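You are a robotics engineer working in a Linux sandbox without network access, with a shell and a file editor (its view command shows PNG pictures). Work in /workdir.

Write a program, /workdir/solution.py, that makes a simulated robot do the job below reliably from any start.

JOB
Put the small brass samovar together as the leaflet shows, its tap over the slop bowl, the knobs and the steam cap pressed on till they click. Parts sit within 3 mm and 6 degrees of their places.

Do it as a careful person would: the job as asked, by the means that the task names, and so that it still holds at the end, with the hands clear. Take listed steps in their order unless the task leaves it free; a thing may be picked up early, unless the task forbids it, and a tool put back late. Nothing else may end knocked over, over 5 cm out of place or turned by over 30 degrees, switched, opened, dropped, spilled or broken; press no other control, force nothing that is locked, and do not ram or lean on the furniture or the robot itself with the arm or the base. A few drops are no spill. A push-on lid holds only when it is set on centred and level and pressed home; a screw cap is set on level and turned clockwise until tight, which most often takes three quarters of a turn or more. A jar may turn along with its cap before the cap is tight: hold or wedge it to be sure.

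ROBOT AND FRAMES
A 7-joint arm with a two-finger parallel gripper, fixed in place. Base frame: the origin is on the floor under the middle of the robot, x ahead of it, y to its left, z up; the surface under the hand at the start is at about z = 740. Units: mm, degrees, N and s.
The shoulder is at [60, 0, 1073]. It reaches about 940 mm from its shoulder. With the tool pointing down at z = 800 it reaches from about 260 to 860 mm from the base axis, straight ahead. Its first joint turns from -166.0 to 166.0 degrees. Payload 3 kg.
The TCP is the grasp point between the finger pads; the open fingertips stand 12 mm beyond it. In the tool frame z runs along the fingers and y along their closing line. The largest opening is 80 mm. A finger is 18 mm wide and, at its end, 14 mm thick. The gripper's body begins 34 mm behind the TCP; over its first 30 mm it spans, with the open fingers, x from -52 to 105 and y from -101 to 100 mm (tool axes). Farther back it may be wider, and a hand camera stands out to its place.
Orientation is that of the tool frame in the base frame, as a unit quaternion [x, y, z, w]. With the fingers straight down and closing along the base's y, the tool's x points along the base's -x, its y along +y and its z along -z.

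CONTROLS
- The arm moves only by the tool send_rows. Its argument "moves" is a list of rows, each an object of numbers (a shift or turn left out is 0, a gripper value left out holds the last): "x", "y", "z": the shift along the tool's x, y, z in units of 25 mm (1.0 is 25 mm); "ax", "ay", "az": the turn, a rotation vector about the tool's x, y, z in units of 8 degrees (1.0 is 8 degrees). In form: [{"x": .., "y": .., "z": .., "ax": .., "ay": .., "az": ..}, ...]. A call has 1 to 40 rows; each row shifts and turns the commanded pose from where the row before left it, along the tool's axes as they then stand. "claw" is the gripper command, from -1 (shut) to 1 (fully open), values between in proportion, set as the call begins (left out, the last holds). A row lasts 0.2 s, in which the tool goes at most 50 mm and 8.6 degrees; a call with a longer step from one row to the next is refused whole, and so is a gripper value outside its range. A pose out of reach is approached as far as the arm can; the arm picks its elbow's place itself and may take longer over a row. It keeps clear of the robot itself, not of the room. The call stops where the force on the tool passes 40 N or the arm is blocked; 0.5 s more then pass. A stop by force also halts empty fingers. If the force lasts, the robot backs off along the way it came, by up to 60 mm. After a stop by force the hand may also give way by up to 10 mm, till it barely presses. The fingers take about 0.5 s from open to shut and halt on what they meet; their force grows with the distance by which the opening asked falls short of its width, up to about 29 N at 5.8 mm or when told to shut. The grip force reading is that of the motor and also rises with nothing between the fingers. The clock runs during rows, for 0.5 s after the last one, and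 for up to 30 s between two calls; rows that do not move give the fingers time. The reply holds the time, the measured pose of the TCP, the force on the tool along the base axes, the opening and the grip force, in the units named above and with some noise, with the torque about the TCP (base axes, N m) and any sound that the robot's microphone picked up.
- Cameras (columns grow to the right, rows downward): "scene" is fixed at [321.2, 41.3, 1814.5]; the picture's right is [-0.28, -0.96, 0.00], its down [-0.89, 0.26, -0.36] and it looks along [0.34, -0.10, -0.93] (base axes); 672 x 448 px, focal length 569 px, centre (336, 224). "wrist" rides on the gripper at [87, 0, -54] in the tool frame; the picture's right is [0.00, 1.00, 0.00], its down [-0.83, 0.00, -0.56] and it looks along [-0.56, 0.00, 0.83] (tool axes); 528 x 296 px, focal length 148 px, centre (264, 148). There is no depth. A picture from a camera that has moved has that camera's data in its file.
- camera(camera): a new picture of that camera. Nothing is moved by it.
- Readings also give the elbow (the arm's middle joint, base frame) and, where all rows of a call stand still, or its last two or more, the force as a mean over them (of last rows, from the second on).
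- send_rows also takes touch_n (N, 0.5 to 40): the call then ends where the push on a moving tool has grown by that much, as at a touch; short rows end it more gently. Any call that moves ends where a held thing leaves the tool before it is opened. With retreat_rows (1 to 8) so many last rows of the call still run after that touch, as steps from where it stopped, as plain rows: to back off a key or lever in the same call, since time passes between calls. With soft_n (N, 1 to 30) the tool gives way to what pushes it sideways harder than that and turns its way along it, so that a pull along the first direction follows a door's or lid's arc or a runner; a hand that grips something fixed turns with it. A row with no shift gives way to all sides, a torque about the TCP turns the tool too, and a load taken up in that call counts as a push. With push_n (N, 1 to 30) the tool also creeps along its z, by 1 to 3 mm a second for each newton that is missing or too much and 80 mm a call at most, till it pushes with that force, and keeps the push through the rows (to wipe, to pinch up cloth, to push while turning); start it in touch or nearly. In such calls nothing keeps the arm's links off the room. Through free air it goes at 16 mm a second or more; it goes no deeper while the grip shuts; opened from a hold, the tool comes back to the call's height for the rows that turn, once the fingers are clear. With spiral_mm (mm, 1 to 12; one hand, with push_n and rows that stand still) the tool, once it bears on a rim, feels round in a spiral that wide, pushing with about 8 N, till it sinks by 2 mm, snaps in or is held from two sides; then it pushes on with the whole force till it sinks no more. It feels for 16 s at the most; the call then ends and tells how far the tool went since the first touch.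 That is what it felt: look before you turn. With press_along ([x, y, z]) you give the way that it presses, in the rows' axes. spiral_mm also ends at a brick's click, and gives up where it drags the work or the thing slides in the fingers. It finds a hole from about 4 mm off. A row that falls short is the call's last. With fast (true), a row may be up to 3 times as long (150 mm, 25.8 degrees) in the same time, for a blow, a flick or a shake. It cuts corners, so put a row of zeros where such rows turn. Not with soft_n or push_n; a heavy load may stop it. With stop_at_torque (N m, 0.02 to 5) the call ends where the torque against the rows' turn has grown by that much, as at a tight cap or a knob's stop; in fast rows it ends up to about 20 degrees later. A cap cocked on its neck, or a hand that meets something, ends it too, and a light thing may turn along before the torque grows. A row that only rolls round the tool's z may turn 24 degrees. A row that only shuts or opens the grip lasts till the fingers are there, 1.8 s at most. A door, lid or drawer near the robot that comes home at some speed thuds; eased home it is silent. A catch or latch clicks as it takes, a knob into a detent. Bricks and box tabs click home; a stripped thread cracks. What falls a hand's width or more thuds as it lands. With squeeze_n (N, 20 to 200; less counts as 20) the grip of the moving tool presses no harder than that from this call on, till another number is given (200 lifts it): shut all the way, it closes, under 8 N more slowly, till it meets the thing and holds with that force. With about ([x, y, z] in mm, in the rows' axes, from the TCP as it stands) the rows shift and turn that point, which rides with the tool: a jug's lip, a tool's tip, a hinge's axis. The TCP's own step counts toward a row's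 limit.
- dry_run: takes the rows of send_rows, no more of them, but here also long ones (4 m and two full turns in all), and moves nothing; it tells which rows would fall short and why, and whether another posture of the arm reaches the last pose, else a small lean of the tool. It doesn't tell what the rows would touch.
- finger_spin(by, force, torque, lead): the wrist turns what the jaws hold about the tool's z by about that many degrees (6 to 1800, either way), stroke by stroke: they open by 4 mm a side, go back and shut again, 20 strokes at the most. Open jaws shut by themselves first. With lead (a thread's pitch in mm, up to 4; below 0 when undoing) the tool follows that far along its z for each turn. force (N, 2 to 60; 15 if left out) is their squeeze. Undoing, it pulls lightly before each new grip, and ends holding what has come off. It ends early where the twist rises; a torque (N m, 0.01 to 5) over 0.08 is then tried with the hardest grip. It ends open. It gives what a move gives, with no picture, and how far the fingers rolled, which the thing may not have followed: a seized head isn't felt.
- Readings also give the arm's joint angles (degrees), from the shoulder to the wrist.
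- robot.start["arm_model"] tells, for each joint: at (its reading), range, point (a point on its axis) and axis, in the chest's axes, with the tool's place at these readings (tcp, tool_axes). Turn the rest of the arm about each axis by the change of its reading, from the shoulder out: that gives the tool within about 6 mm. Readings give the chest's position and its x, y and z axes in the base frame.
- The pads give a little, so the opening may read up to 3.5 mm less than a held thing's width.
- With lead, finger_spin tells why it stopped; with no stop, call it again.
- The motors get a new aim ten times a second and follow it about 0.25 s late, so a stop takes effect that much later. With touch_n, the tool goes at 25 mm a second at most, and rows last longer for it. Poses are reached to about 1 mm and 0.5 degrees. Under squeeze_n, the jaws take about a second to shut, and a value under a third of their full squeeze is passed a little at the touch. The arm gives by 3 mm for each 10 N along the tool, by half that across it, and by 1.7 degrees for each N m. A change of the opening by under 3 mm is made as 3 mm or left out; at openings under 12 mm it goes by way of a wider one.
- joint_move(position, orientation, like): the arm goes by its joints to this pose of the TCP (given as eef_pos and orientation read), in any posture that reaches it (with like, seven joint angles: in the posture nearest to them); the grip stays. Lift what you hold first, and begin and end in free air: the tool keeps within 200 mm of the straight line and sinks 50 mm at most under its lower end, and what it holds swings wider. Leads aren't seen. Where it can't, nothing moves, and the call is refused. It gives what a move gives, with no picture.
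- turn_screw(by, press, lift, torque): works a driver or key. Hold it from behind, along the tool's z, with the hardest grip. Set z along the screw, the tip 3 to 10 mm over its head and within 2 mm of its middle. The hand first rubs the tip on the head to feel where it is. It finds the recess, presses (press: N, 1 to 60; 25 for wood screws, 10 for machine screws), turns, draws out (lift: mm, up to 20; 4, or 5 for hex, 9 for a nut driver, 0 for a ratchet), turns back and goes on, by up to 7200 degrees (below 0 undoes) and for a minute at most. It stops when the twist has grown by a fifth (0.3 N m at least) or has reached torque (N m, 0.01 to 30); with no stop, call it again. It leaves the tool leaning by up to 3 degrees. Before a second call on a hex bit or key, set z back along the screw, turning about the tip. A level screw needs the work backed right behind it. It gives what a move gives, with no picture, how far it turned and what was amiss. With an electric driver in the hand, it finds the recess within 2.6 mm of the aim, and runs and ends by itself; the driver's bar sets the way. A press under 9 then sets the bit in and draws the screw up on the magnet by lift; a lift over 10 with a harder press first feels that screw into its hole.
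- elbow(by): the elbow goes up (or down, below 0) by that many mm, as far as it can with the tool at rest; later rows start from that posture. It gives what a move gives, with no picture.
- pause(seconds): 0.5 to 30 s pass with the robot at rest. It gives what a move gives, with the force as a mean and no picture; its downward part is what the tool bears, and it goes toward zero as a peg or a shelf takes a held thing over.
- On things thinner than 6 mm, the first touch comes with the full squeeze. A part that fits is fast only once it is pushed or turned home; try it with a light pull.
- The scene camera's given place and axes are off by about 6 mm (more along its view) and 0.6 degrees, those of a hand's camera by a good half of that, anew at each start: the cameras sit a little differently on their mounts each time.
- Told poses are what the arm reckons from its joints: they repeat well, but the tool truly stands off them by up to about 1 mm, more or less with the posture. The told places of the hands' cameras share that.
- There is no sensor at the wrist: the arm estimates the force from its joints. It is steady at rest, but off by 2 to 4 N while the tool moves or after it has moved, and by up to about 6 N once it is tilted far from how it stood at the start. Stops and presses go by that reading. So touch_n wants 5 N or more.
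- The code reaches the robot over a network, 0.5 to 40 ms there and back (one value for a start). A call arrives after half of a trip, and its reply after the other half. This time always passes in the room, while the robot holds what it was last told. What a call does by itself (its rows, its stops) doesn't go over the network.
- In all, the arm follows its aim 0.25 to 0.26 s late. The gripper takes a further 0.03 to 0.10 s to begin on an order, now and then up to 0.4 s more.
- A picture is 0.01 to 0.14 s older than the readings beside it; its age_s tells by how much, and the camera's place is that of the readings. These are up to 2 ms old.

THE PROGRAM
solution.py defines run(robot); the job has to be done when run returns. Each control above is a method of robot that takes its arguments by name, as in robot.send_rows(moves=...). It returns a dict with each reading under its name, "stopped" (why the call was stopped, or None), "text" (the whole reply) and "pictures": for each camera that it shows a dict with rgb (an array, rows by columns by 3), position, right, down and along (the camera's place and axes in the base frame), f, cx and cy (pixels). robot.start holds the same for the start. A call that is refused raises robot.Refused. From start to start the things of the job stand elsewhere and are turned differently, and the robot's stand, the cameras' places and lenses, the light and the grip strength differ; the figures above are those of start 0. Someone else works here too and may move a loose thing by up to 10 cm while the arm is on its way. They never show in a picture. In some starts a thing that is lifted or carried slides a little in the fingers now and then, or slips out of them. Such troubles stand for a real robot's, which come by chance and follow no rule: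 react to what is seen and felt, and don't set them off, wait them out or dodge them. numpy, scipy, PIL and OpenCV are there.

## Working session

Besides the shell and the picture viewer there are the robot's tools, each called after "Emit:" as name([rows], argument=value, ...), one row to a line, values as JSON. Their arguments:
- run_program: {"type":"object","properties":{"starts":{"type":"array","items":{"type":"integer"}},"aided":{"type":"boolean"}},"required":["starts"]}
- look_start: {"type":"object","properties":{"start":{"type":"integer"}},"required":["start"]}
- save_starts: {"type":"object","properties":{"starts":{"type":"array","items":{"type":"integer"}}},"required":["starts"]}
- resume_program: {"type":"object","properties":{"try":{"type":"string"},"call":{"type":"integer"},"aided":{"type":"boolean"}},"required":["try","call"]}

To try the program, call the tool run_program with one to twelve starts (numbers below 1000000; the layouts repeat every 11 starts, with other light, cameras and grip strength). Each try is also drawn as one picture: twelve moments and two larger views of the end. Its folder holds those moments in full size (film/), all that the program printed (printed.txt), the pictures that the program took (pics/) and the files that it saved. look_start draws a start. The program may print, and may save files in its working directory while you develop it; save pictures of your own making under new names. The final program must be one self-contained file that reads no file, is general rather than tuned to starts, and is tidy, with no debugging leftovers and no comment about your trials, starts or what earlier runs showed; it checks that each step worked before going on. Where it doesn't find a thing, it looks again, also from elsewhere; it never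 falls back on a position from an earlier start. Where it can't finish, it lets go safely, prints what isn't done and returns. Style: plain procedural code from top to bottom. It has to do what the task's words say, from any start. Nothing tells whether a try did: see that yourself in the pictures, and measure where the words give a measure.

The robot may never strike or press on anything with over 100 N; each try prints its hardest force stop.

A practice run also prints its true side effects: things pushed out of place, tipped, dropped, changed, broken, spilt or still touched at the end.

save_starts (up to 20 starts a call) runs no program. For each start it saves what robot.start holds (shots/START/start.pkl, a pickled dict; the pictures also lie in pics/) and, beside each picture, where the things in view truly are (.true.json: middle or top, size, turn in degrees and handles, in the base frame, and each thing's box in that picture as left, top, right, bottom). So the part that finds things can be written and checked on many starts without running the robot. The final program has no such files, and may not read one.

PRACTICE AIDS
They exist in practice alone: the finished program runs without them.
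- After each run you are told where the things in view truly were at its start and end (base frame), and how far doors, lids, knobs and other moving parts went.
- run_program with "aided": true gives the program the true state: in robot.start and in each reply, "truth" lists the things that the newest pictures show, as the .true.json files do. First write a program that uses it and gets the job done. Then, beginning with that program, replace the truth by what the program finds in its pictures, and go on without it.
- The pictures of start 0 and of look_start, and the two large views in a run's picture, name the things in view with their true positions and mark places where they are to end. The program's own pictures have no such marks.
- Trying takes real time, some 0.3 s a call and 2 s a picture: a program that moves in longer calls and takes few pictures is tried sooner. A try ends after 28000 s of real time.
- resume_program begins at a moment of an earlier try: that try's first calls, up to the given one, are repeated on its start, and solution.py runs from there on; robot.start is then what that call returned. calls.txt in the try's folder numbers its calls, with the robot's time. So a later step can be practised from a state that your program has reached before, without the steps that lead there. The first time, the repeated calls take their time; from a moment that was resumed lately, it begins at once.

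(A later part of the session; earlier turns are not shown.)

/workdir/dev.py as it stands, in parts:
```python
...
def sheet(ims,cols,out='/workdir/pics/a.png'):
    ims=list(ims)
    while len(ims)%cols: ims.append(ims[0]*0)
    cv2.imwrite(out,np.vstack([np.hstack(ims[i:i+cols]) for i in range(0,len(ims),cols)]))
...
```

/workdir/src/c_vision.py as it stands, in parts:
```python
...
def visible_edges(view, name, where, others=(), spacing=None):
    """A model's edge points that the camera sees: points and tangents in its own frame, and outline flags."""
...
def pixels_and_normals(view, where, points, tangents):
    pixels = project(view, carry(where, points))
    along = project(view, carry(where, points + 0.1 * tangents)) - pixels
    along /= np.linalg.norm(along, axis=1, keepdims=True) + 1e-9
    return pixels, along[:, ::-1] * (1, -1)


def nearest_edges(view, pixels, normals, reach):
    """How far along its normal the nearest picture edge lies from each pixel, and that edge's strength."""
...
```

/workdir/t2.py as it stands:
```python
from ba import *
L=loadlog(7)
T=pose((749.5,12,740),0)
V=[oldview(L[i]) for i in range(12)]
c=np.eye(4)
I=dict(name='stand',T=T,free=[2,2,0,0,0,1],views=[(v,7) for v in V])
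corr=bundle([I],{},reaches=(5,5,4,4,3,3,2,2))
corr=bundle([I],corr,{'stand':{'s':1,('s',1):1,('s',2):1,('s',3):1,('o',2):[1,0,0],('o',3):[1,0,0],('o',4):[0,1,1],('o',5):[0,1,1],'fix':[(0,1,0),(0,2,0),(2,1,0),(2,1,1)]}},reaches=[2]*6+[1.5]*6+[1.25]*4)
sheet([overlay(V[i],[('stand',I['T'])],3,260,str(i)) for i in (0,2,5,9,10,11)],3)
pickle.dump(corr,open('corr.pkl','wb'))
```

View /workdir/pics/a.png

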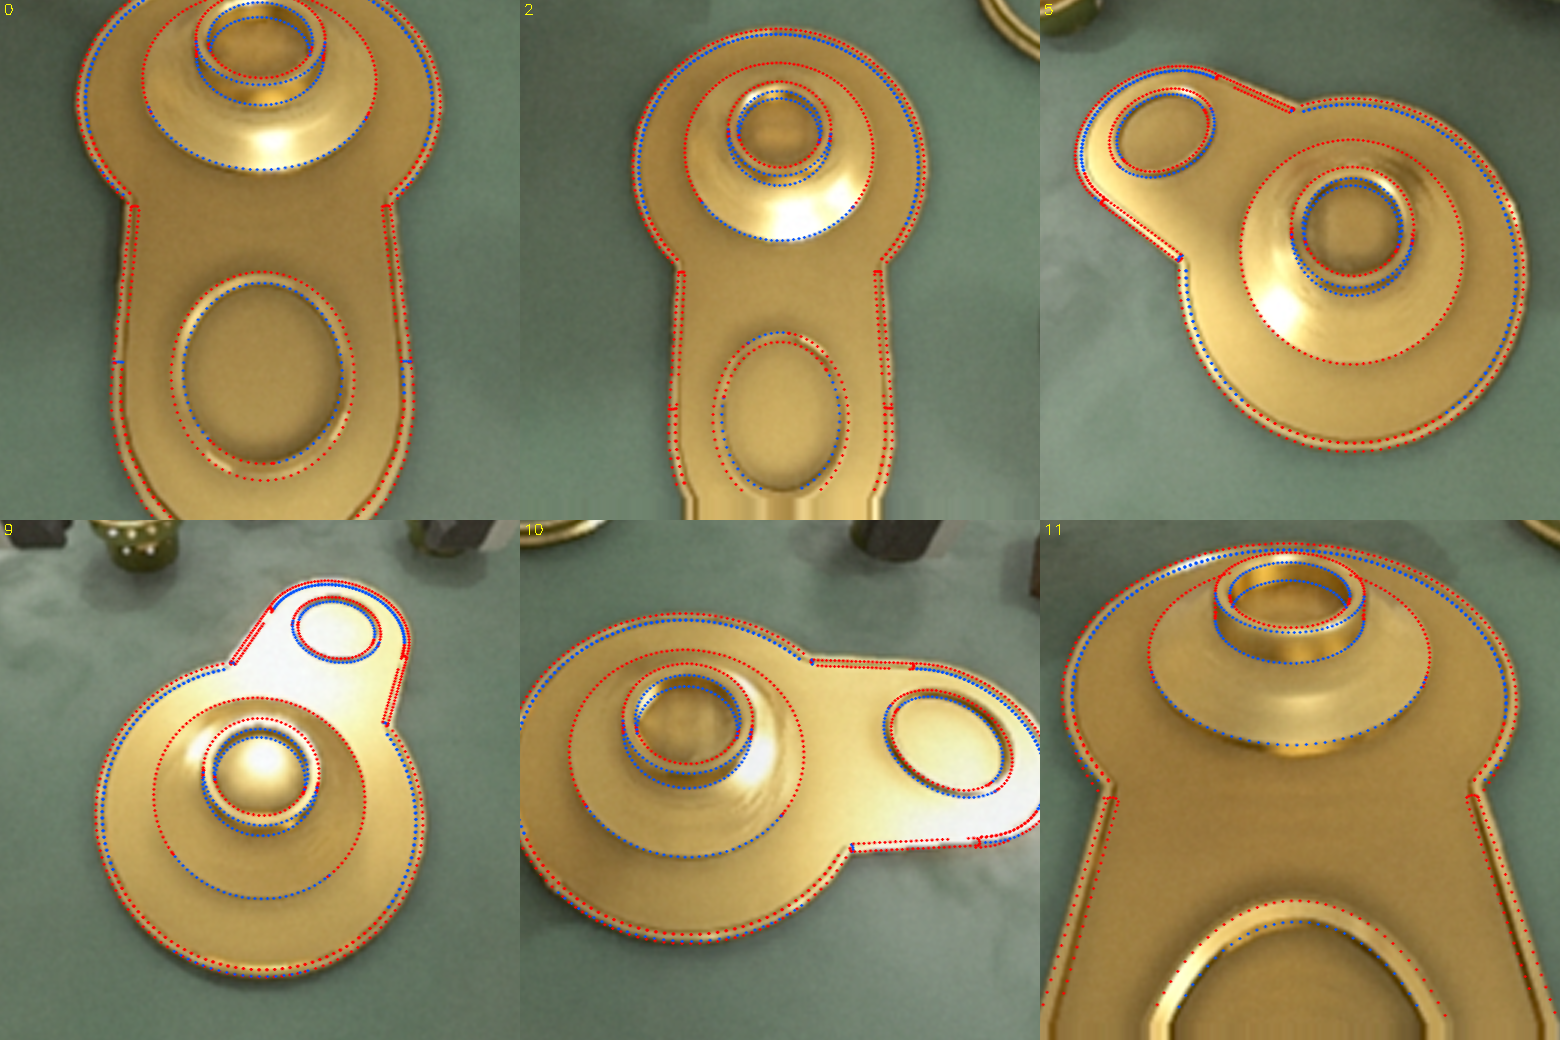

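```bash
cd /workdir; cat >> t2.py <<'E'
ims=[]
for i in (0,10):
    v=V[i]; K=4
    m=np.sqrt(np.linalg.norm(v['tensor'],axis=2)); im=cv2.cvtColor(np.clip(m*900,0,255).astype(np.uint8),cv2.COLOR_GRAY2BGR)
    im=cv2.resize(im,None,fx=K/2,fy=K/2,interpolation=cv2.INTER_CUBIC)
    P,t,o=visible_edges(v,'stand',I['T'],spacing=3); px,nn=pixels_and_normals(v,I['T'],P,t); sh,st=nearest_edges(v,px,nn,2)
    for q,n,s in zip(px,nn,sh):
        a=((q+.5)*K-.5)*16; b=((q+n*s+.5)*K-.5)*16
        cv2.circle(im,tuple(a.astype(int)),16,(0,0,255),-1,cv2.LINE_AA,4); cv2.line(im,tuple(a.astype(int)),tuple(b.astype(int)),(0,255,0),1,cv2.LINE_AA,4)
    c=((px.min(0)+px.max(0))/2*K).astype(int); x0=max(c[0]-400,0); y0=max(c[1]-420,0)
    ims.append(im[y0:y0+840,x0:x0+800][::-1,::-1])
sheet(ims,2)
E
python3 t2.py >/dev/null
```

```text
(no output)
```

View /workdir/pics/a.png

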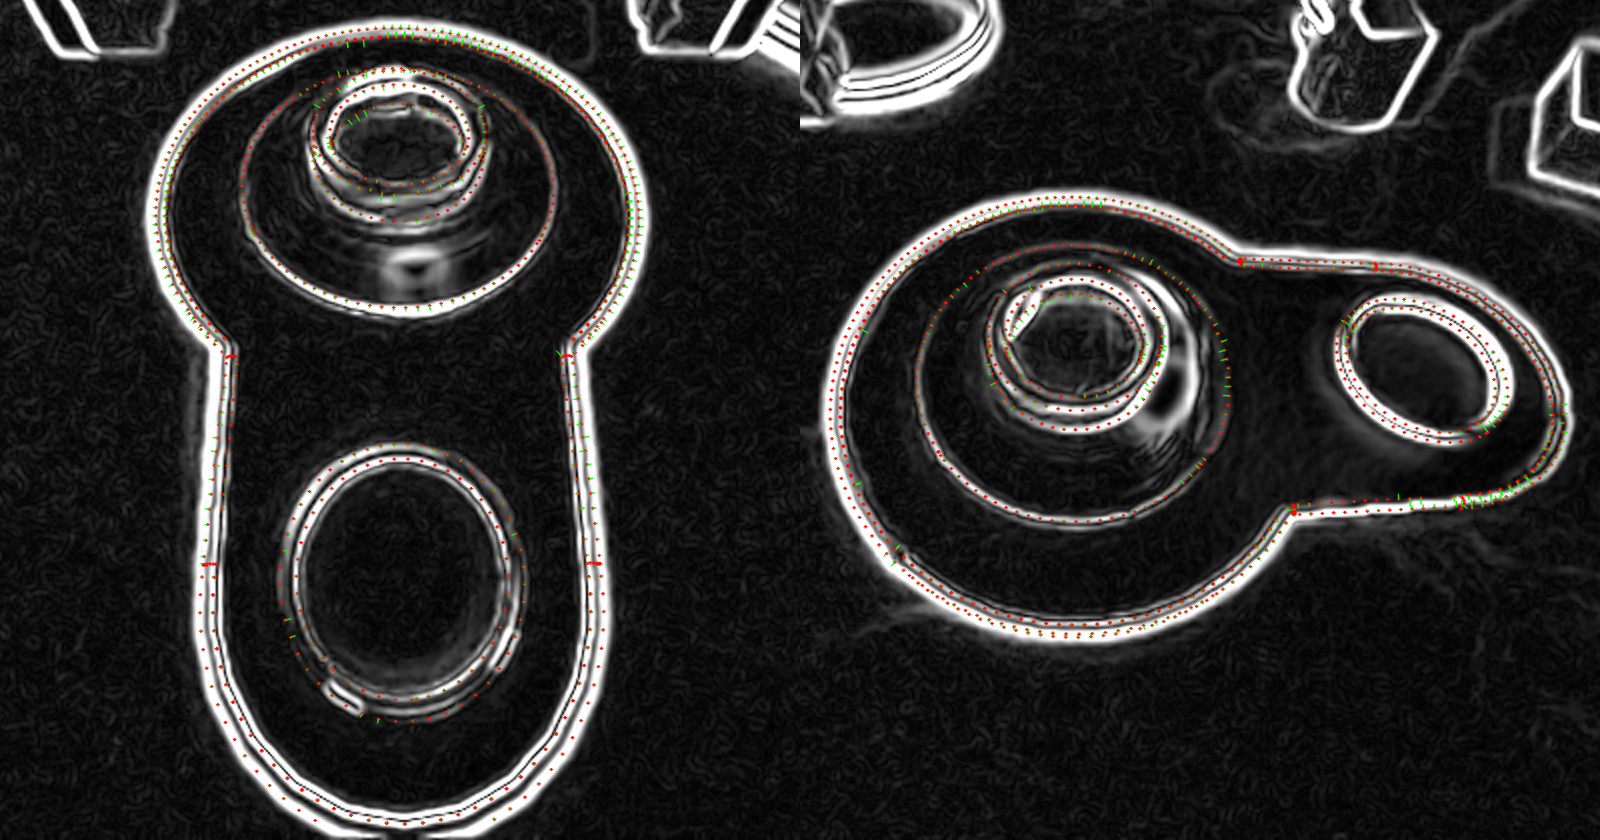

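```bash
cd /workdir && ls -la . src runs && wc -l src/*.py *.py
```

```text
.:
total 80
drwxr-xr-x  7 agent agent 4096 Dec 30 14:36 .
drwxr-xr-x 22 root  root  4096 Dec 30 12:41 ..
-rw-r--r--  1 agent agent 4022 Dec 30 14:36 ba.py
-rw-r--r--  1 agent agent 2388 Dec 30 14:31 base0.py
-rw-r--r--  1 agent agent  283 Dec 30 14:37 corr.pkl
-rw-r--r--  1 agent agent 1562 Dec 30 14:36 dev.py
-rw-r--r--  1 agent agent 1270 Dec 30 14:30 grid.py
-rw-r--r--  1 agent agent  743 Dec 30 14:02 lib.py
-rw-r--r--  1 agent agent  798 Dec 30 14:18 ml.py
-rw-r--r--  1 agent agent  601 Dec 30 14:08 mont.py
drwxr-xr-x  2 agent agent 4096 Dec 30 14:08 pics
drwxr-xr-x  8 agent agent 4096 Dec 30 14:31 runs
-rw-r--r--  1 agent agent  889 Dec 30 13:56 sheet.py
drwxr-xr-x 13 agent agent 4096 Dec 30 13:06 shots
-rw-r--r--  1 agent agent 5738 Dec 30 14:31 solution.py
drwxr-xr-x  2 agent agent 4096 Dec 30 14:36 src
drwxr-xr-x  3 agent agent 4096 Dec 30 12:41 start0
-rw-r--r--  1 agent agent  178 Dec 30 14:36 t1.py
-rw-r--r--  1 agent agent 1295 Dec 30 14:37 t2.py

runs:
total 32
drwxr-xr-x 8 agent agent 4096 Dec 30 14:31 .
drwxr-xr-x 7 agent agent 4096 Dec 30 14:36 ..
drwxr-xr-x 3 agent agent 4096 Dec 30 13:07 002_start1
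drwxr-xr-x 4 agent agent 4096 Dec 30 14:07 003_start0
drwxr-xr-x 4 agent agent 4096 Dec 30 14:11 004_start8
drwxr-xr-x 4 agent agent 4096 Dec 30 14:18 005_start0
drwxr-xr-x 4 agent agent 4096 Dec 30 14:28 006_start4
drwxr-xr-x 4 agent agent 4096 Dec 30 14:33 007_start4

src:
total 36
drwxr-xr-x 2 agent agent 4096 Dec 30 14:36 .
drwxr-xr-x 7 agent agent 4096 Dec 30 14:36 ..
-rw-r--r-- 1 agent agent  425 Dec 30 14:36 a_head.py
-rw-r--r-- 1 agent agent 5078 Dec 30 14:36 b_models.py
-rw-r--r-- 1 agent agent 9494 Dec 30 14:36 c_vision.py
-rw-r--r-- 1 agent agent 3737 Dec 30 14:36 d_fit.py
   10 src/a_head.py
   79 src/b_models.py
  187 src/c_vision.py
   69 src/d_fit.py
   61 ba.py
   42 base0.py
   27 dev.py
   21 grid.py
   16 lib.py
   13 ml.py
   11 mont.py
   22 sheet.py
   83 solution.py
    5 t1.py
   22 t2.py
  668 total
```

```bash
cd /workdir && cat src/a_head.py src/b_models.py src/c_vision.py src/d_fit.py
```

```text
"""Assemble the small brass samovar in the order of its leaflet.

Every part is modelled as a few solids of revolution. The models are fitted to the edges in the
pictures: to find a part, to see how it lies in the fingers, and to check that it sits in its place.
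Poses are 4 x 4 matrices in the base frame; lengths are in mm, angles in degrees.
"""
import cv2
import numpy as np
from scipy.spatial.transform import Rotation

# ---------------------------------------------------------------- the parts
# A part's frame has its origin under its axis and z up; in the finished samovar its x points to the back.

TABLE = 740.0
BOWL_RING = (-103.0, 0.0)
TAP = (-85.0, 0.0)
PINS = ((0.0, 42.0), (0.0, -42.0))
VENT = (39.5, 7.0)


def solid(colour, profile, origin=(0, 0, 0), axis=(0, 0, 1), arc=(0, 360)):
    """A solid of revolution from its section, a list of (radius, height) running anticlockwise."""
    section = np.array(profile, float)
    frame = np.eye(4)
    frame[:3, :3] = Rotation.align_vectors([axis], [(0, 0, 1)])[0].as_matrix()
    frame[:3, 3] = origin
    filled = np.zeros((int(section[:, 1].max() * 4) + 8, int(section[:, 0].max() * 4) + 8), np.uint8)
    widened = np.where(section[:, :1] > 0, section, section - (2, 0))
    cv2.fillPoly(filled, [np.round((widened * 4 + (0, 3)) * 16).astype(np.int32)], 1, shift=4)
    filled = cv2.erode(filled, np.ones((5, 5), np.uint8)).astype(bool)
    return {"colour": colour, "section": section, "frame": frame, "filled": filled, "arc": arc}


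def rod(colour, start, end, radius):
    axis = np.subtract(end, start)
    length = np.linalg.norm(axis)
    return solid(colour, [(0, 0), (radius, 0), (radius, length), (0, length)], start, axis / length)


def bent_rod(colour, points, radius):
    return [rod(colour, a, b, radius) for a, b in zip(points, points[1:])]


MODELS = {
    "stand": [
        solid("brass", [(0, 0), (70, 0), (70, 6), (67.5, 6), (67.5, 4), (0, 4)], arc=(-141, 141)),
        solid("brass", [(0, 0), (45, 0), (45, 8), (23.5, 17), (23.5, 26), (18.7, 26), (18.7, 18), (0, 18)]),
        solid("brass", [(0, 0), (40, 0), (40, 6), (37.5, 6), (37.5, 4), (0, 4)], (*BOWL_RING, 0), arc=(90, 270)),
        solid("brass", [(21.5, 1), (24.5, 1), (24.5, 7), (21.5, 7)], (*BOWL_RING, 0)),
        rod("brass", (-57, 40.7, 4.7), (-102, 38.7, 4.7), 1.3), rod("brass", (-57, -40.7, 4.7), (-102, -38.7, 4.7), 1.3)],
    "slop bowl": [solid("brass", [(0, 0), (20, 0), (20.5, 7), (29, 25), (29, 27), (26, 27), (17, 4), (0, 4)])],
    "ash cup": [solid("dark", [(0, 0), (17, 0), (18, 1.5), (18, 22), (15, 22), (15, 3), (0, 3)])],
    "collar": [solid("brass", [(24.5, 0), (29.3, 0), (28.6, 5), (28.6, 42), (29.5, 42), (29.5, 44), (25.5, 44),
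                               (25.5, 29), (20, 29), (20, 26), (24.5, 24)])],
    "grate": [solid("dark", [(0, 0), (24.3, 0), (24.3, 4), (6, 4), (6, 21), (4, 23), (0, 23)])],
    "body": [
        solid("brass", [(16, 0), (24.7, 0), (24.7, 9.5), (33, 12), (42, 17), (49, 24), (54.5, 34), (57, 45),
                        (57.7, 56), (57, 68), (55.5, 79), (54.5, 93), (55, 96), (50.2, 96), (50.2, 80), (54, 56),
                        (51, 36), (42, 21), (23, 14), (23, 24), (19.8, 24), (19.8, 12), (16, 12)]),
        solid("brass", [(0, 16), (10.2, 21), (10.2, 47.5), (6.3, 47.5), (6.3, 26), (0, 26)], (*TAP, 0)),
        rod("brass", (-50, 0, 30), (-78, 0, 30), 5),
        *bent_rod("brass", [(-92, 0, 30), (-102, 0, 29.5), (-106, 0, 24), (-106, 0, 9.5)], 4),
        rod("dark", (-23, 78, 86), (23, 78, 86), 6.5), rod("dark", (-23, -78, 86), (23, -78, 86), 6.5)],
    "tube": [solid("copper", [(16, 0), (19, 0), (19, 137), (16, 137)])],
    "key": [
        solid("brass", [(0, 0), (4.3, 0), (5.5, 2), (5.5, 20), (9, 20), (9, 23), (5, 25), (0, 25)]),
        rod("brass", (-3, 0, 38.3), (3, 0, 38.3), 13.7)],
    "ring": [solid("brass", [(47, 0), (49.7, 1), (49.7, 7), (55.5, 7), (55.5, 9), (53.3, 9), (53.3, 17), (49.3, 17),
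                             (49.3, 9), (47, 9)])],
    "lid": [
        solid("brass", [(45, 0), (48.5, 1), (48.5, 7), (55, 7), (55, 9), (52, 11.5), (28, 12.5), (23.5, 15),
                        (23.5, 26), (20, 26), (20, 7), (45, 7)]),
        rod("brass", (*PINS[0], 10), (*PINS[0], 22), 3.2), rod("brass", (*PINS[1], 10), (*PINS[1], 22), 3.2),
        rod("brass", (*VENT, 10), (*VENT, 21), 4.5)],
    "knob": [solid("dark", [(3.7, 0), (8, 0), (7.3, 5), (9.3, 13), (9.2, 18), (6.5, 22), (0, 22), (0, 12), (3.7, 12)])],
    "steam cap": [solid("brass", [(5, 0), (7.8, 0), (7.8, 13.3), (3, 17), (0, 17), (0, 11), (5, 11)])],
    "crown": [solid("brass", [(19.7, 0), (22.8, 0), (22.8, 19.5), (30, 25.5), (30, 40), (26, 40), (26, 29),
                              (19.7, 29)])],
    "teapot": [
        solid("white", [(0, 0), (24.5, 0), (24.5, 10), (31, 16), (35, 22), (36, 28), (35, 34), (32, 41), (26, 46),
                        (23.5, 47.5), (23.5, 56), (19.5, 56), (19.5, 46), (32, 30), (22, 12), (0, 12)]),
        *bent_rod("white", [(0, 32, 24), (0, 45, 29), (0, 50, 44), (0, 57, 51)], 4),
        *bent_rod("white", [(0, -30, 42), (0, -50, 44), (0, -58, 37), (0, -58, 29), (0, -52, 23), (0, -32, 20)], 4)],
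    "sieve": [solid("white", [(0, 0), (15, 0), (17.2, 4), (18.5, 29), (23, 29), (23, 40), (17.5, 40), (15, 4), (0, 4)])],
    "china lid": [
        solid("white", [(0, 0), (15.5, 0), (16.5, 2), (16.5, 7), (23, 7), (23, 9), (17, 13), (6, 14.5), (0, 14.5)]),
        solid("red", [(0, 12), (5.5, 12), (7, 19), (7, 25), (4, 28), (0, 28)])],
}

# ---------------------------------------------------------------- poses and pictures

def pose(position=(0, 0, 0), yaw=0.0, pitch=0.0):
    """A pose turned by yaw about z and then leaning by pitch, so that its -z points forward along its x."""
    matrix = np.eye(4)
    matrix[:3, :3] = Rotation.from_euler("ZY", [yaw, -pitch], degrees=True).as_matrix()
    matrix[:3, 3] = position
    return matrix


def twist(step):
    """The small motion given by three shifts and a rotation vector."""
    matrix = np.eye(4)
    matrix[:3, :3] = Rotation.from_rotvec(step[3:], degrees=True).as_matrix()
    matrix[:3, 3] = step[:3]
    return matrix


def inverse(matrix):
    return np.linalg.inv(matrix)


def carry(matrix, points):
    return np.asarray(points, float) @ matrix[:3, :3].T + matrix[:3, 3]


def yaw_of(matrix):
    return np.degrees(np.arctan2(-matrix[0, 1], matrix[1, 1]))


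def tilt_of(matrix):
    return np.degrees(np.arccos(np.clip(matrix[2, 2], -1, 1)))


def wrapped(angle, period=360.0):
    return (angle + period / 2) % period - period / 2


def prepare(picture, correction, hand=None, opening=0.0):
    """A picture with its corrected camera pose and its colour gradients at twice the resolution."""
    told = np.eye(4)
    told[:3] = np.array([picture[key] for key in ("right", "down", "along", "position")]).T
    told[:3, :3] = Rotation.from_matrix(told[:3, :3]).as_matrix()
    rgb = np.asarray(picture["rgb"], np.float32) / 255
    gain = np.clip(0.36 / np.median(rgb[..., 1]), 0.7, 2.0)
    rough = np.log(cv2.GaussianBlur(rgb, (0, 0), 0.6) * gain + 0.12)
    channels = np.dstack([rough.mean(axis=2), 2.5 * (rough[..., 0] - rough[..., 1]), 1.6 * (rough[..., 2] - rough[..., 1])])
    fine = cv2.resize(channels.astype(np.float32), None, fx=2, fy=2, interpolation=cv2.INTER_CUBIC)
    gx, gy = cv2.Scharr(fine, -1, 1, 0, scale=1 / 16), cv2.Scharr(fine, -1, 0, 1, scale=1 / 16)
    tensor = np.dstack([(gx * gx - gy * gy).sum(axis=2), 2 * (gx * gy).sum(axis=2)])
    return {"told": told, "camera": told @ correction, "f": picture["f"], "rgb": rgb, "tensor": tensor,
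            "centre": np.array([picture["cx"], picture["cy"]]) - 0.5, "hand": hand, "opening": opening}


def project(view, points):
    local = carry(inverse(view["camera"]), points)
    return view["centre"] + view["f"] * local[..., :2] / np.maximum(local[..., 2:], 1.0)


def onto_plane(view, pixels, height):
    """Where the rays through these pixels meet a level plane."""
    flat = (np.asarray(pixels, float) - view["centre"]) / view["f"]
    rays = np.concatenate([flat, np.ones_like(flat[..., :1])], axis=-1) @ view["camera"][:3, :3].T
    eye = view["camera"][:3, 3]
    return eye + rays * (height - eye[2]) / np.minimum(rays[..., 2:], -1e-3)


def in_frame(view, pixels, margin=3):
    size = np.array(view["rgb"].shape[1::-1])
    return ((pixels > margin) & (pixels < size - 1 - margin)).all(axis=-1)


def sample(image, pixels):
    """Interpolated image values at an array of pixel positions of shape (rows, columns, 2)."""
    return cv2.remap(image, pixels.astype(np.float32), None, cv2.INTER_LINEAR)


def edge_strength(view, pixels, normals):
    """The colour change per pixel across the given normals, less the change along them."""
    tensor = sample(view["tensor"], pixels * 2 + 0.5)
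    nx, ny = normals[..., 0], normals[..., 1]
    return np.sqrt(np.maximum(tensor[..., 0] * (nx * nx - ny * ny) + tensor[..., 1] * 2 * nx * ny, 0))


# ---------------------------------------------------------------- what a model shows to a camera

def solid_edges(piece, eye, spacing):
    """Points along a solid's creases and outlines as seen from eye, with their tangents and outline flags."""
    section = piece["section"]
    eye = carry(inverse(piece["frame"]), eye)
    reach, bearing = np.hypot(eye[0], eye[1]), np.arctan2(eye[1], eye[0])
    sides = np.roll(section, -1, axis=0) - section
    lengths = np.linalg.norm(sides, axis=1)
    normals = np.stack([sides[:, 1], -sides[:, 0]], axis=1) / lengths[:, None]
    start, end = np.radians(piece["arc"])
    rows = []
    for i, (r, z) in enumerate(section):
        if r > 0:
            count = int(np.clip(r * (end - start) / spacing, 12, 120))
            a = start + (np.arange(count) + 0.5) * (end - start) / count
            facing = [n[0] * (reach * np.cos(a - bearing) - r) + n[1] * (eye[2] - z) > 0 for n in normals[[i - 1, i]]]
            outline = facing[0] != facing[1]
            keep = outline | (facing[0] & (normals[i - 1] @ normals[i] < 0.8))
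            rows.append(np.stack([r * np.cos(a), r * np.sin(a), z + 0 * a, -np.sin(a), np.cos(a), 0 * a, outline], 1)[keep])
        along = normals[i, 0] * reach
        offset = normals[i, 0] * r + normals[i, 1] * (z - eye[2])
        if abs(offset) < abs(along) and r + section[(i + 1) % len(section), 0] > 0 and end - start > 6:
            count = max(1, round(lengths[i] / spacing))
            rr, zz = (section[i] + sides[i] * ((np.arange(count) + 0.5) / count)[:, None]).T
            dr, dz = sides[i] / lengths[i]
            for a in bearing + np.arccos(offset / along) * np.array([-1, 1]):
                rest = np.tile([dr * np.cos(a), dr * np.sin(a), dz, 1], (count, 1))
                rows.append(np.column_stack([rr * np.cos(a), rr * np.sin(a), zz, rest]))
    rows = np.vstack(rows)
    return carry(piece["frame"], rows[:, :3]), rows[:, 3:6] @ piece["frame"][:3, :3].T, rows[:, 6] > 0


def hidden(view, points, things):
    """Which points the given (name, pose) pairs or the gripper hide from the camera."""
    rays = view["camera"][:3, 3] - points
    distances = np.linalg.norm(rays, axis=1, keepdims=True)
    rays = rays / distances
    covered = np.zeros(len(points), bool)
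    for name, where in things:
        for piece in MODELS[name]:
            into = inverse(where @ piece["frame"])
            origins, directions = carry(into, points), rays @ into[:3, :3].T
            radius, height = piece["section"].max(axis=0)
            middle = (np.array([0, 0, height / 2]) - origins)
            nearest = (middle * directions).sum(axis=1)
            half = np.sqrt(np.maximum(radius ** 2 + height ** 2 / 4 - (middle ** 2).sum(axis=1) + nearest ** 2, 0))
            test = np.flatnonzero((half > 0) & (nearest + half > 0) & ~covered)
            first, last = np.maximum(nearest - half, 0.3)[test, None], (nearest + half)[test, None]
            steps = first + (last - first) * np.linspace(0, 1, int(np.hypot(2 * radius, height) / 1.5) + 4)
            x, y, z = (origins[test, k, None] + steps * directions[test, k, None] for k in range(3))
            rows = np.clip(z * 4 + 3.5, 0, piece["filled"].shape[0] - 1).astype(int)
            columns = np.minimum(np.hypot(x, y) * 4 + 0.5, piece["filled"].shape[1] - 1).astype(int)
            covered[test] = piece["filled"][rows, columns].any(axis=1)
    if view["hand"] is not None:
        into = inverse(view["hand"])
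        eye, ends = carry(into, view["camera"][:3, 3]), carry(into, points)
        for plane in (-10.0, -5.0, 0.0, 5.0, 10.0):
            share = (plane - eye[0]) / np.where(abs(ends[:, 0] - eye[0]) > 1e-6, ends[:, 0] - eye[0], 1e-6)
            _, y, z = (eye + share[:, None] * (ends - eye)).T
            beyond = abs(y) - view["opening"] / 2
            flare = np.clip((z - 8) * 0.7, 0, 13)
            finger = (z > -10.5) & (beyond > np.minimum(flare, 3) - 1.0) & (beyond < 14.5 + flare)
            covered |= (share > 0) & (share < 1.03) & (finger | ((z > 31) & (abs(y) < 105)))
    return covered


def visible_edges(view, name, where, others=(), spacing=None):
    """A model's edge points that the camera sees: points and tangents in its own frame, and outline flags."""
    eye = view["camera"][:3, 3]
    spacing = spacing or 1.5 * np.linalg.norm(eye - where[:3, 3]) / view["f"]
    found = [solid_edges(piece, carry(inverse(where), eye), spacing) for piece in MODELS[name]]
    points, tangents, outline = (np.concatenate(column) for column in zip(*found))
    placed = carry(where, points)
    keep = in_frame(view, project(view, placed))
    keep[keep] = ~hidden(view, placed[keep], [(name, where), *others])
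    return points[keep], tangents[keep], outline[keep]


def pixels_and_normals(view, where, points, tangents):
    pixels = project(view, carry(where, points))
    along = project(view, carry(where, points + 0.1 * tangents)) - pixels
    along /= np.linalg.norm(along, axis=1, keepdims=True) + 1e-9
    return pixels, along[:, ::-1] * (1, -1)


def nearest_edges(view, pixels, normals, reach):
    """How far along its normal the nearest picture edge lies from each pixel, and that edge's strength."""
    offsets = np.arange(-reach - 0.25, reach + 0.3, 0.25)
    profile = edge_strength(view, pixels[:, None] + offsets[:, None] * normals[:, None], normals[:, None])
    before, middle, after = profile[:, :-2], profile[:, 1:-1], profile[:, 2:]
    merit = ((middle > before) & (middle >= after)) * np.sqrt(middle) * np.exp(-(offsets[1:-1] / reach) ** 2 * 1.5)
    rows, best = np.arange(len(pixels)), merit.argmax(axis=1)
    a, b, c = before[rows, best], middle[rows, best], after[rows, best]
    shift = offsets[best + 1] + 0.125 * (a - c) / np.minimum(a - 2 * b + c, -1e-9)
    found = merit[rows, best] > 0
    return np.where(found, shift, 0), np.where(found, b, 0)


def clarity(strength):
    """An edge's strength on a scale from 0 (grain) to 1 (plain to see)."""
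    return strength ** 2 / (strength ** 2 + 0.05 ** 2)

# ---------------------------------------------------------------- fitting a model to pictures

def edge_scores(view, poses, points, tangents):
    """How well the edge points match the picture for each of many poses that lie close together."""
    _, normals = pixels_and_normals(view, poses[len(poses) // 2], points, tangents)
    pixels = project(view, np.einsum("kij,nj->kni", poses[:, :3, :3], points) + poses[:, None, :3, 3])
    return np.sqrt(np.minimum(edge_strength(view, pixels, normals), 0.25)).mean(axis=1)


def search(view, name, where, span, turns=(0,), others=(), axes=((1, 0, 0), (0, 1, 0))):
    """The best pose on a grid of shifts along two axes, for each of some turns about the part's own axis."""
    pixel = np.linalg.norm(view["camera"][:3, 3] - where[:3, 3]) / view["f"]
    count = int(span / pixel / 0.8) + 1
    grid = np.mgrid[-count:count + 1, -count:count + 1].reshape(2, -1).T * span / count
    best = (0.0, where)
    for turn in turns:
        turned = where @ pose(yaw=turn)
        points, tangents, _ = visible_edges(view, name, turned, others)
        if len(points) < 8:
            continue
        every = len(points) // 350 + 1
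        poses = np.repeat(turned[None], len(grid), axis=0)
        poses[:, :3, 3] += grid @ np.array(axes, float)
        scores = edge_scores(view, poses, points[::every], tangents[::every])
        if scores.max() > best[0]:
            best = (scores.max(), poses[scores.argmax()])
    return best[1]


def edge_equations(view, where, points, tangents, reach):
    """Each point's distance to its picture edge, that match's weight, and the distance's slope per mm of motion."""
    pixels, normals = pixels_and_normals(view, where, points, tangents)
    shift, strength = nearest_edges(view, pixels, normals, reach)
    local = carry(inverse(view["camera"]) @ where, points)
    slope = np.column_stack([normals, -(normals * local[:, :2]).sum(axis=1) / local[:, 2]]) * view["f"] / local[:, 2:]
    weight = clarity(strength) / (1 + (shift / (0.3 * reach)) ** 2) ** 2
    return shift, weight, slope @ view["camera"][:3, :3].T


def motion_slopes(slope, placed, frame):
    """Turn slopes per mm in the base frame into slopes per shift along, and degree about, the axes of a frame."""
    slope = slope @ frame[:3, :3]
    return np.hstack([slope, np.radians(np.cross(carry(inverse(frame), placed), slope))])


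def refine(views, name, where, freedom, others=(), pivot=None, reaches=(2.5, 2, 1.5, 1.5, 1.25)):
    """Pull a pose onto the picture edges. Freedom is how far it may well be off: three shifts and three turns,
    in the part's own frame or in the pivot's. Gives the pose and the share of edge points that found their edge."""
    freedom, total = np.array(freedom, float), np.zeros(6)
    pivot = where if pivot is None else pivot
    first, match = where, 0.0
    for number, reach in enumerate(reaches):
        if number in (0, 2):
            seen = [(view, *visible_edges(view, name, where, others)[:2]) for view in views]
            seen = [entry for entry in seen if len(entry[1]) >= 8]
        if not seen:
            return where, 0.0
        normal, right, weights = np.eye(6), -total.copy(), []
        for view, points, tangents in seen:
            shift, weight, slope = edge_equations(view, where, points, tangents, reach)
            rows = motion_slopes(slope, carry(where, points), pivot) * freedom
            normal += rows.T @ (rows * weight[:, None])
            right += rows.T @ (shift * weight)
            weights.append(weight)
        total += np.linalg.solve(normal, right)
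        where = pivot @ twist(total * freedom) @ inverse(pivot) @ first
        match = np.concatenate(weights).mean()
    return where, match
```

```bash
cd /workdir && cat base0.py dev.py ba.py t2.py ml.py
```

```text
import numpy as np, cv2, pickle, time
from scipy.spatial.transform import Rotation as Rot
DOWN = Rot.from_quat([0,1,0,0])
S = {}
def ori(yaw=0, pitch=0):
    return Rot.from_euler('z', yaw, degrees=True)*Rot.from_euler('y', -pitch, degrees=True)*DOWN
def note(r,sync=True):
    S['r']=r; S['m']=np.array(r['eef_pos'],float); S['mR']=Rot.from_quat(r['orientation'])
    if sync: S['p']=S['m']; S['R']=S['mR']
    return r
def rows_to(p0,R0,p1,R1,step=45,turn=8):
    rv=(R0.inv()*R1).as_rotvec(degrees=True)
    n=int(max(1,np.ceil(np.linalg.norm(p1-p0)/step),np.ceil(np.linalg.norm(rv)/turn)))
    out=[];R=R0
    for i in range(n):
        d=R.inv().apply((p1-p0)/n)/25; a=rv/n/8
        out.append(dict(x=d[0],y=d[1],z=d[2],ax=a[0],ay=a[1],az=a[2]))
        R=R*Rot.from_rotvec(rv/n,degrees=True)
    return [{k:float(v) for k,v in r.items()} for r in out]
def go(robot,p,R=None,step=45,**kw):
    R=S['R'] if R is None else R; p=np.array(p,float)
    rows=rows_to(S['p'],S['R'],p,R,step)
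    for i in range(0,len(rows),40):
        r=note(robot.send_rows(moves=rows[i:i+40],**kw))
    if not r['stopped'] and np.linalg.norm(S['m']-p)<3: S['p']=p; S['R']=R
    print('go',np.round(p,1),'->',r['eef_pos'],'ang',round((R.inv()*S['mR']).magnitude()*57.3,2),r['stopped'],'F',r['force'],'w',r['grip_width'],r['finger_force'],'t',r['time'],'q',[round(x) for x in r['joint angles']])
    return r
def claw(robot,w,**kw):
    r=note(robot.send_rows(moves=[{'x':0}]*2,claw=max(-1,min(1,w/40-1)),**kw),False)
    print('claw',w,'->',r['grip_width'],r['finger_force'],r['eef_pos'],r['force'],r['stopped']); return r
def jm(robot,p,R,like=None):
    kw={} if like is None else {'like':like}
    r=note(robot.joint_move(position=[float(x) for x in p],orientation=[float(x) for x in R.as_quat()],**kw))
    print('jm',np.round(p,1),'->',r['eef_pos'],r['stopped'],r['grip_width'],[l for l in r['text'].split('\n') if 'joint angles' in l]); return r
LOG=[]
def pic(robot,cam,tag):
    r=robot.camera(camera=cam); p=dict(r['pictures'][cam]); p.update(tag=tag,cam=cam,tcp=S['m'],quat=S['mR'].as_quat(),truth=r.get('truth'),width=S['r']['grip_width'])
    LOG.append(p); pickle.dump(LOG,open('log.pkl','wb')); return p
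CAM=np.array([87,0,-54.]); LOOK=np.array([-0.5628,0,0.8267])
def truth(r,name):
    t=r['truth']; t=t['things'] if isinstance(t,dict) else t
    return [x for x in t if x['name']==name]
import pickle,glob,sys,time,json,re
for _f in sorted(glob.glob('/workdir/src/[a-e]_*.py')): exec(compile(open(_f).read(),_f,'exec'))
FLIP=np.diag([-1.,1,-1,1])
def loadlog(run):
    return pickle.load(open(glob.glob(f'/workdir/runs/{run:03d}_*')[0]+'/log.pkl','rb'))
def oldview(p,corr=np.eye(4)):
    H=np.eye(4); H[:3,:3]=Rotation.from_quat(p['quat']).as_matrix(); H[:3,3]=p['tcp']
    return prepare(p,corr,H@FLIP if p['cam']=='wrist' else None,p['width'])
def overlay(view,things,K=4,half=None,tag='',others=()):
    im=(255*np.clip(view['rgb'][:,:,::-1],0,1)**0.8).astype(np.uint8)
    im=cv2.resize(im,None,fx=K,fy=K,interpolation=cv2.INTER_CUBIC); allp=[]
    for n,T in things:
        P,t,o=visible_edges(view,n,T,[x for x in things if x[1] is not T]+list(others))
        if not len(P): continue
        px=project(view,carry(T,P)); allp.append(px)
        for q,oo in zip((px+.5)*K-.5,o): cv2.circle(im,(int(q[0]*16),int(q[1]*16)),14,(0,0,255) if oo else (255,80,0),-1,cv2.LINE_AA,4)
    if half:
        px=np.vstack(allp) if allp else view['centre'][None]; c=(px.min(0)+px.max(0))/2*K
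        im=cv2.getRectSubPix(im,(2*half,2*half),(float(int(c[0])+.5),float(int(c[1])+.5)))
    if view['f']<200: im=im[::-1,::-1].copy()
    cv2.putText(im,tag,(3,14),0,.5,(0,255,255),1)
    return im
def sheet(ims,cols,out='/workdir/pics/a.png'):
    ims=list(ims)
    while len(ims)%cols: ims.append(ims[0]*0)
    cv2.imwrite(out,np.vstack([np.hstack(ims[i:i+cols]) for i in range(0,len(ims),cols)]))
np.set_printoptions(precision=2,suppress=True,linewidth=170)
from dev import *
import copy
def rebuild(piece,section,frame):
    q=solid(piece['colour'],section,arc=piece['arc']); q['frame']=frame; piece.update(q)
def bundle(insts,corr,geom={},reaches=(3,3,2.5,2,2,1.5,1.5,1.25,1.25),corrsig=(4,4,4,.6,.6,.6),verbose=True):
    """insts: dict(name,T,free,views=[(view,key)],others). geom: name -> sigma dict"""
    keys=sorted({k for I in insts for v,k in I['views']}); idx={}; sig=[]
    def add(k,s): idx[k]=slice(len(sig),len(sig)+len(s)); sig.extend(s)
    for k in keys: add(('c',k),corrsig if not str(k).startswith('s') else [0]*6); corr.setdefault(k,np.eye(4))
    for i,I in enumerate(insts): add(('i',i),I['free'])
    for n,g in geom.items():
        for j,pc in enumerate(MODELS[n]):
            S=np.full(pc['section'].shape,float(g.get(('s',j),g.get('s',0) if j==0 else 0))); S[pc['section'][:,0]==0,0]=0; 
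            if j==0: S[pc['section'][:,1]==0,1]=0
            for (jj,v,c) in g.get('fix',[]):
                if jj==j: S[v,c]=0
            add((n,j,'s'),S.ravel()); add((n,j,'o'),g.get(('o',j),[0]*3))
    sig=np.array(sig,float); tot=np.zeros(len(sig))
    for reach in reaches:
        A=np.eye(len(sig)); b=-tot.copy(); stat=[]
        for i,I in enumerate(insts):
            n,T=I['name'],I['T']; I['q']=[]
            for v,k in I['views']:
                v['camera']=v['told']@corr[k]; eye=v['camera'][:3,3]
                sp=1.5*np.linalg.norm(eye-T[:3,3])/v['f']; ws=[]
                for j,pc in enumerate(MODELS[n]):
                    P,t,o=solid_edges(pc,carry(inverse(T),eye),sp); W=carry(T,P)
                    keep=in_frame(v,project(v,W))
                    if keep.any(): keep[keep]=~hidden(v,W[keep],[(n,T)]+list(I.get('others',[])))
                    if keep.sum()<2: continue
                    P,t,W=P[keep],t[keep],W[keep]
                    sh,w,sl=edge_equations(v,T,P,t,reach*(2 if I.get('big') else 1)); ws.append(w); w=w*I.get('w',1)
                    J=np.zeros((len(P),len(sig)))
                    J[:,idx[('c',k)]]=-motion_slopes(sl,W,v['camera']); J[:,idx[('i',i)]]=motion_slopes(sl,W,T)
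                    if n in geom:
                        F=T@pc['frame']; loc=carry(inverse(F),W); r=np.hypot(loc[:,0],loc[:,1]); sl2=sl@F[:3,:3]
                        dr=(sl2[:,0]*loc[:,0]+sl2[:,1]*loc[:,1])/np.maximum(r,1e-6); dz=sl2[:,2]
                        S=pc['section']; D=np.roll(S,-1,0)-S; q=np.stack([r,loc[:,2]],1)[:,None]-S
                        f=np.clip((q*D).sum(2)/(D*D).sum(1),0,1); e=np.linalg.norm(q-f[...,None]*D,axis=2).argmin(1); f=f[np.arange(len(e)),e]
                        G=np.zeros((len(P),len(S),2)); rr=np.arange(len(P))
                        for ee,ff in ((e,1-f),((e+1)%len(S),f)): G[rr,ee,0]+=ff*dr; G[rr,ee,1]+=ff*dz
                        J[:,idx[(n,j,'s')]]=G.reshape(len(P),-1); J[:,idx[(n,j,'o')]]=sl@T[:3,:3]
                    J*=sig; A+=J.T@(J*w[:,None]); b+=J.T@(sh*w)
                I['q'].append(np.concatenate(ws).mean() if ws else 0)
        d=np.linalg.solve(A,b); tot+=d; d=d*sig
        for k in keys: corr[k]=corr[k]@twist(d[idx[('c',k)]])
        for i,I in enumerate(insts): I['T']=I['T']@twist(d[idx[('i',i)]])
        for n in geom:
            for j,pc in enumerate(MODELS[n]):
                fr=pc['frame'].copy(); fr[:3,3]+=d[idx[(n,j,'o')]]
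                rebuild(pc,np.maximum(pc['section']+d[idx[(n,j,'s')]].reshape(-1,2),0),fr)
    for I in insts:
        for v,k in I['views']: v['camera']=v['told']@corr[k]
    if verbose:
        for k in keys:
            if not str(k).startswith('s'): print('corr',k,corr[k][:3,3],Rotation.from_matrix(corr[k][:3,:3]).as_rotvec(degrees=True))
        for I in insts: print(I['name'],I['T'][:3,3],round(yaw_of(I['T']),2),round(tilt_of(I['T']),1),np.array(I['q']))
        for n in geom:
            for j,pc in enumerate(MODELS[n]):
                if sig[idx[(n,j,'s')]].any() or sig[idx[(n,j,'o')]].any(): print(n,j,pc['frame'][:3,3],' '.join(f'({a:.1f},{b:.1f})' for a,b in pc['section']))
    return corr
from ba import *
L=loadlog(7)
T=pose((749.5,12,740),0)
V=[oldview(L[i]) for i in range(12)]
c=np.eye(4)
I=dict(name='stand',T=T,free=[2,2,0,0,0,1],views=[(v,7) for v in V])
corr=bundle([I],{},reaches=(5,5,4,4,3,3,2,2))
corr=bundle([I],corr,{'stand':{'s':1,('s',1):1,('s',2):1,('s',3):1,('o',2):[1,0,0],('o',3):[1,0,0],('o',4):[0,1,1],('o',5):[0,1,1],'fix':[(0,1,0),(0,2,0),(2,1,0),(2,1,1)]}},reaches=[2]*6+[1.5]*6+[1.25]*4)
sheet([overlay(V[i],[('stand',I['T'])],3,260,str(i)) for i in (0,2,5,9,10,11)],3)
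pickle.dump(corr,open('corr.pkl','wb'))
ims=[]
for i in (0,10):
    v=V[i]; K=4
    m=np.sqrt(np.linalg.norm(v['tensor'],axis=2)); im=cv2.cvtColor(np.clip(m*900,0,255).astype(np.uint8),cv2.COLOR_GRAY2BGR)
    im=cv2.resize(im,None,fx=K/2,fy=K/2,interpolation=cv2.INTER_CUBIC)
    P,t,o=visible_edges(v,'stand',I['T'],spacing=3); px,nn=pixels_and_normals(v,I['T'],P,t); sh,st=nearest_edges(v,px,nn,2)
    for q,n,s in zip(px,nn,sh):
        a=((q+.5)*K-.5)*16; b=((q+n*s+.5)*K-.5)*16
        cv2.circle(im,tuple(a.astype(int)),16,(0,0,255),-1,cv2.LINE_AA,4); cv2.line(im,tuple(a.astype(int)),tuple(b.astype(int)),(0,255,0),1,cv2.LINE_AA,4)
    c=((px.min(0)+px.max(0))/2*K).astype(int); x0=max(c[0]-400,0); y0=max(c[1]-420,0)
    ims.append(im[y0:y0+840,x0:x0+800][::-1,::-1])
sheet(ims,2)
import sys,cv2,numpy as np,pickle,re
# usage: ml.py run regex scale cols crop [out]
L=pickle.load(open(f'{sys.argv[1]}/log.pkl','rb')); sc=float(sys.argv[3]); cols=int(sys.argv[4]); crop=[int(x) for x in sys.argv[5].split(',')]
ims=[]
for i,p in enumerate(L):
    if not re.search(sys.argv[2],f"{i}:{p['tag']}"): continue
    im=np.array(p['rgb'])[crop[1]:crop[3],crop[0]:crop[2],::-1]
    if p['cam']=='wrist': im=im[::-1,::-1]
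    im=(255*(im/255.)**0.75).astype(np.uint8)
    im=cv2.resize(im,None,fx=sc,fy=sc,interpolation=cv2.INTER_CUBIC)
    cv2.putText(im,f"{i}:{p['tag']}",(3,14),0,.5,(0,255,255),1); ims.append(im)
while len(ims)%cols: ims.append(ims[0]*0)
cv2.imwrite(sys.argv[6] if len(sys.argv)>6 else 'pics/a.png',np.vstack([np.hstack(ims[i:i+cols]) for i in range(0,len(ims),cols)]))
```

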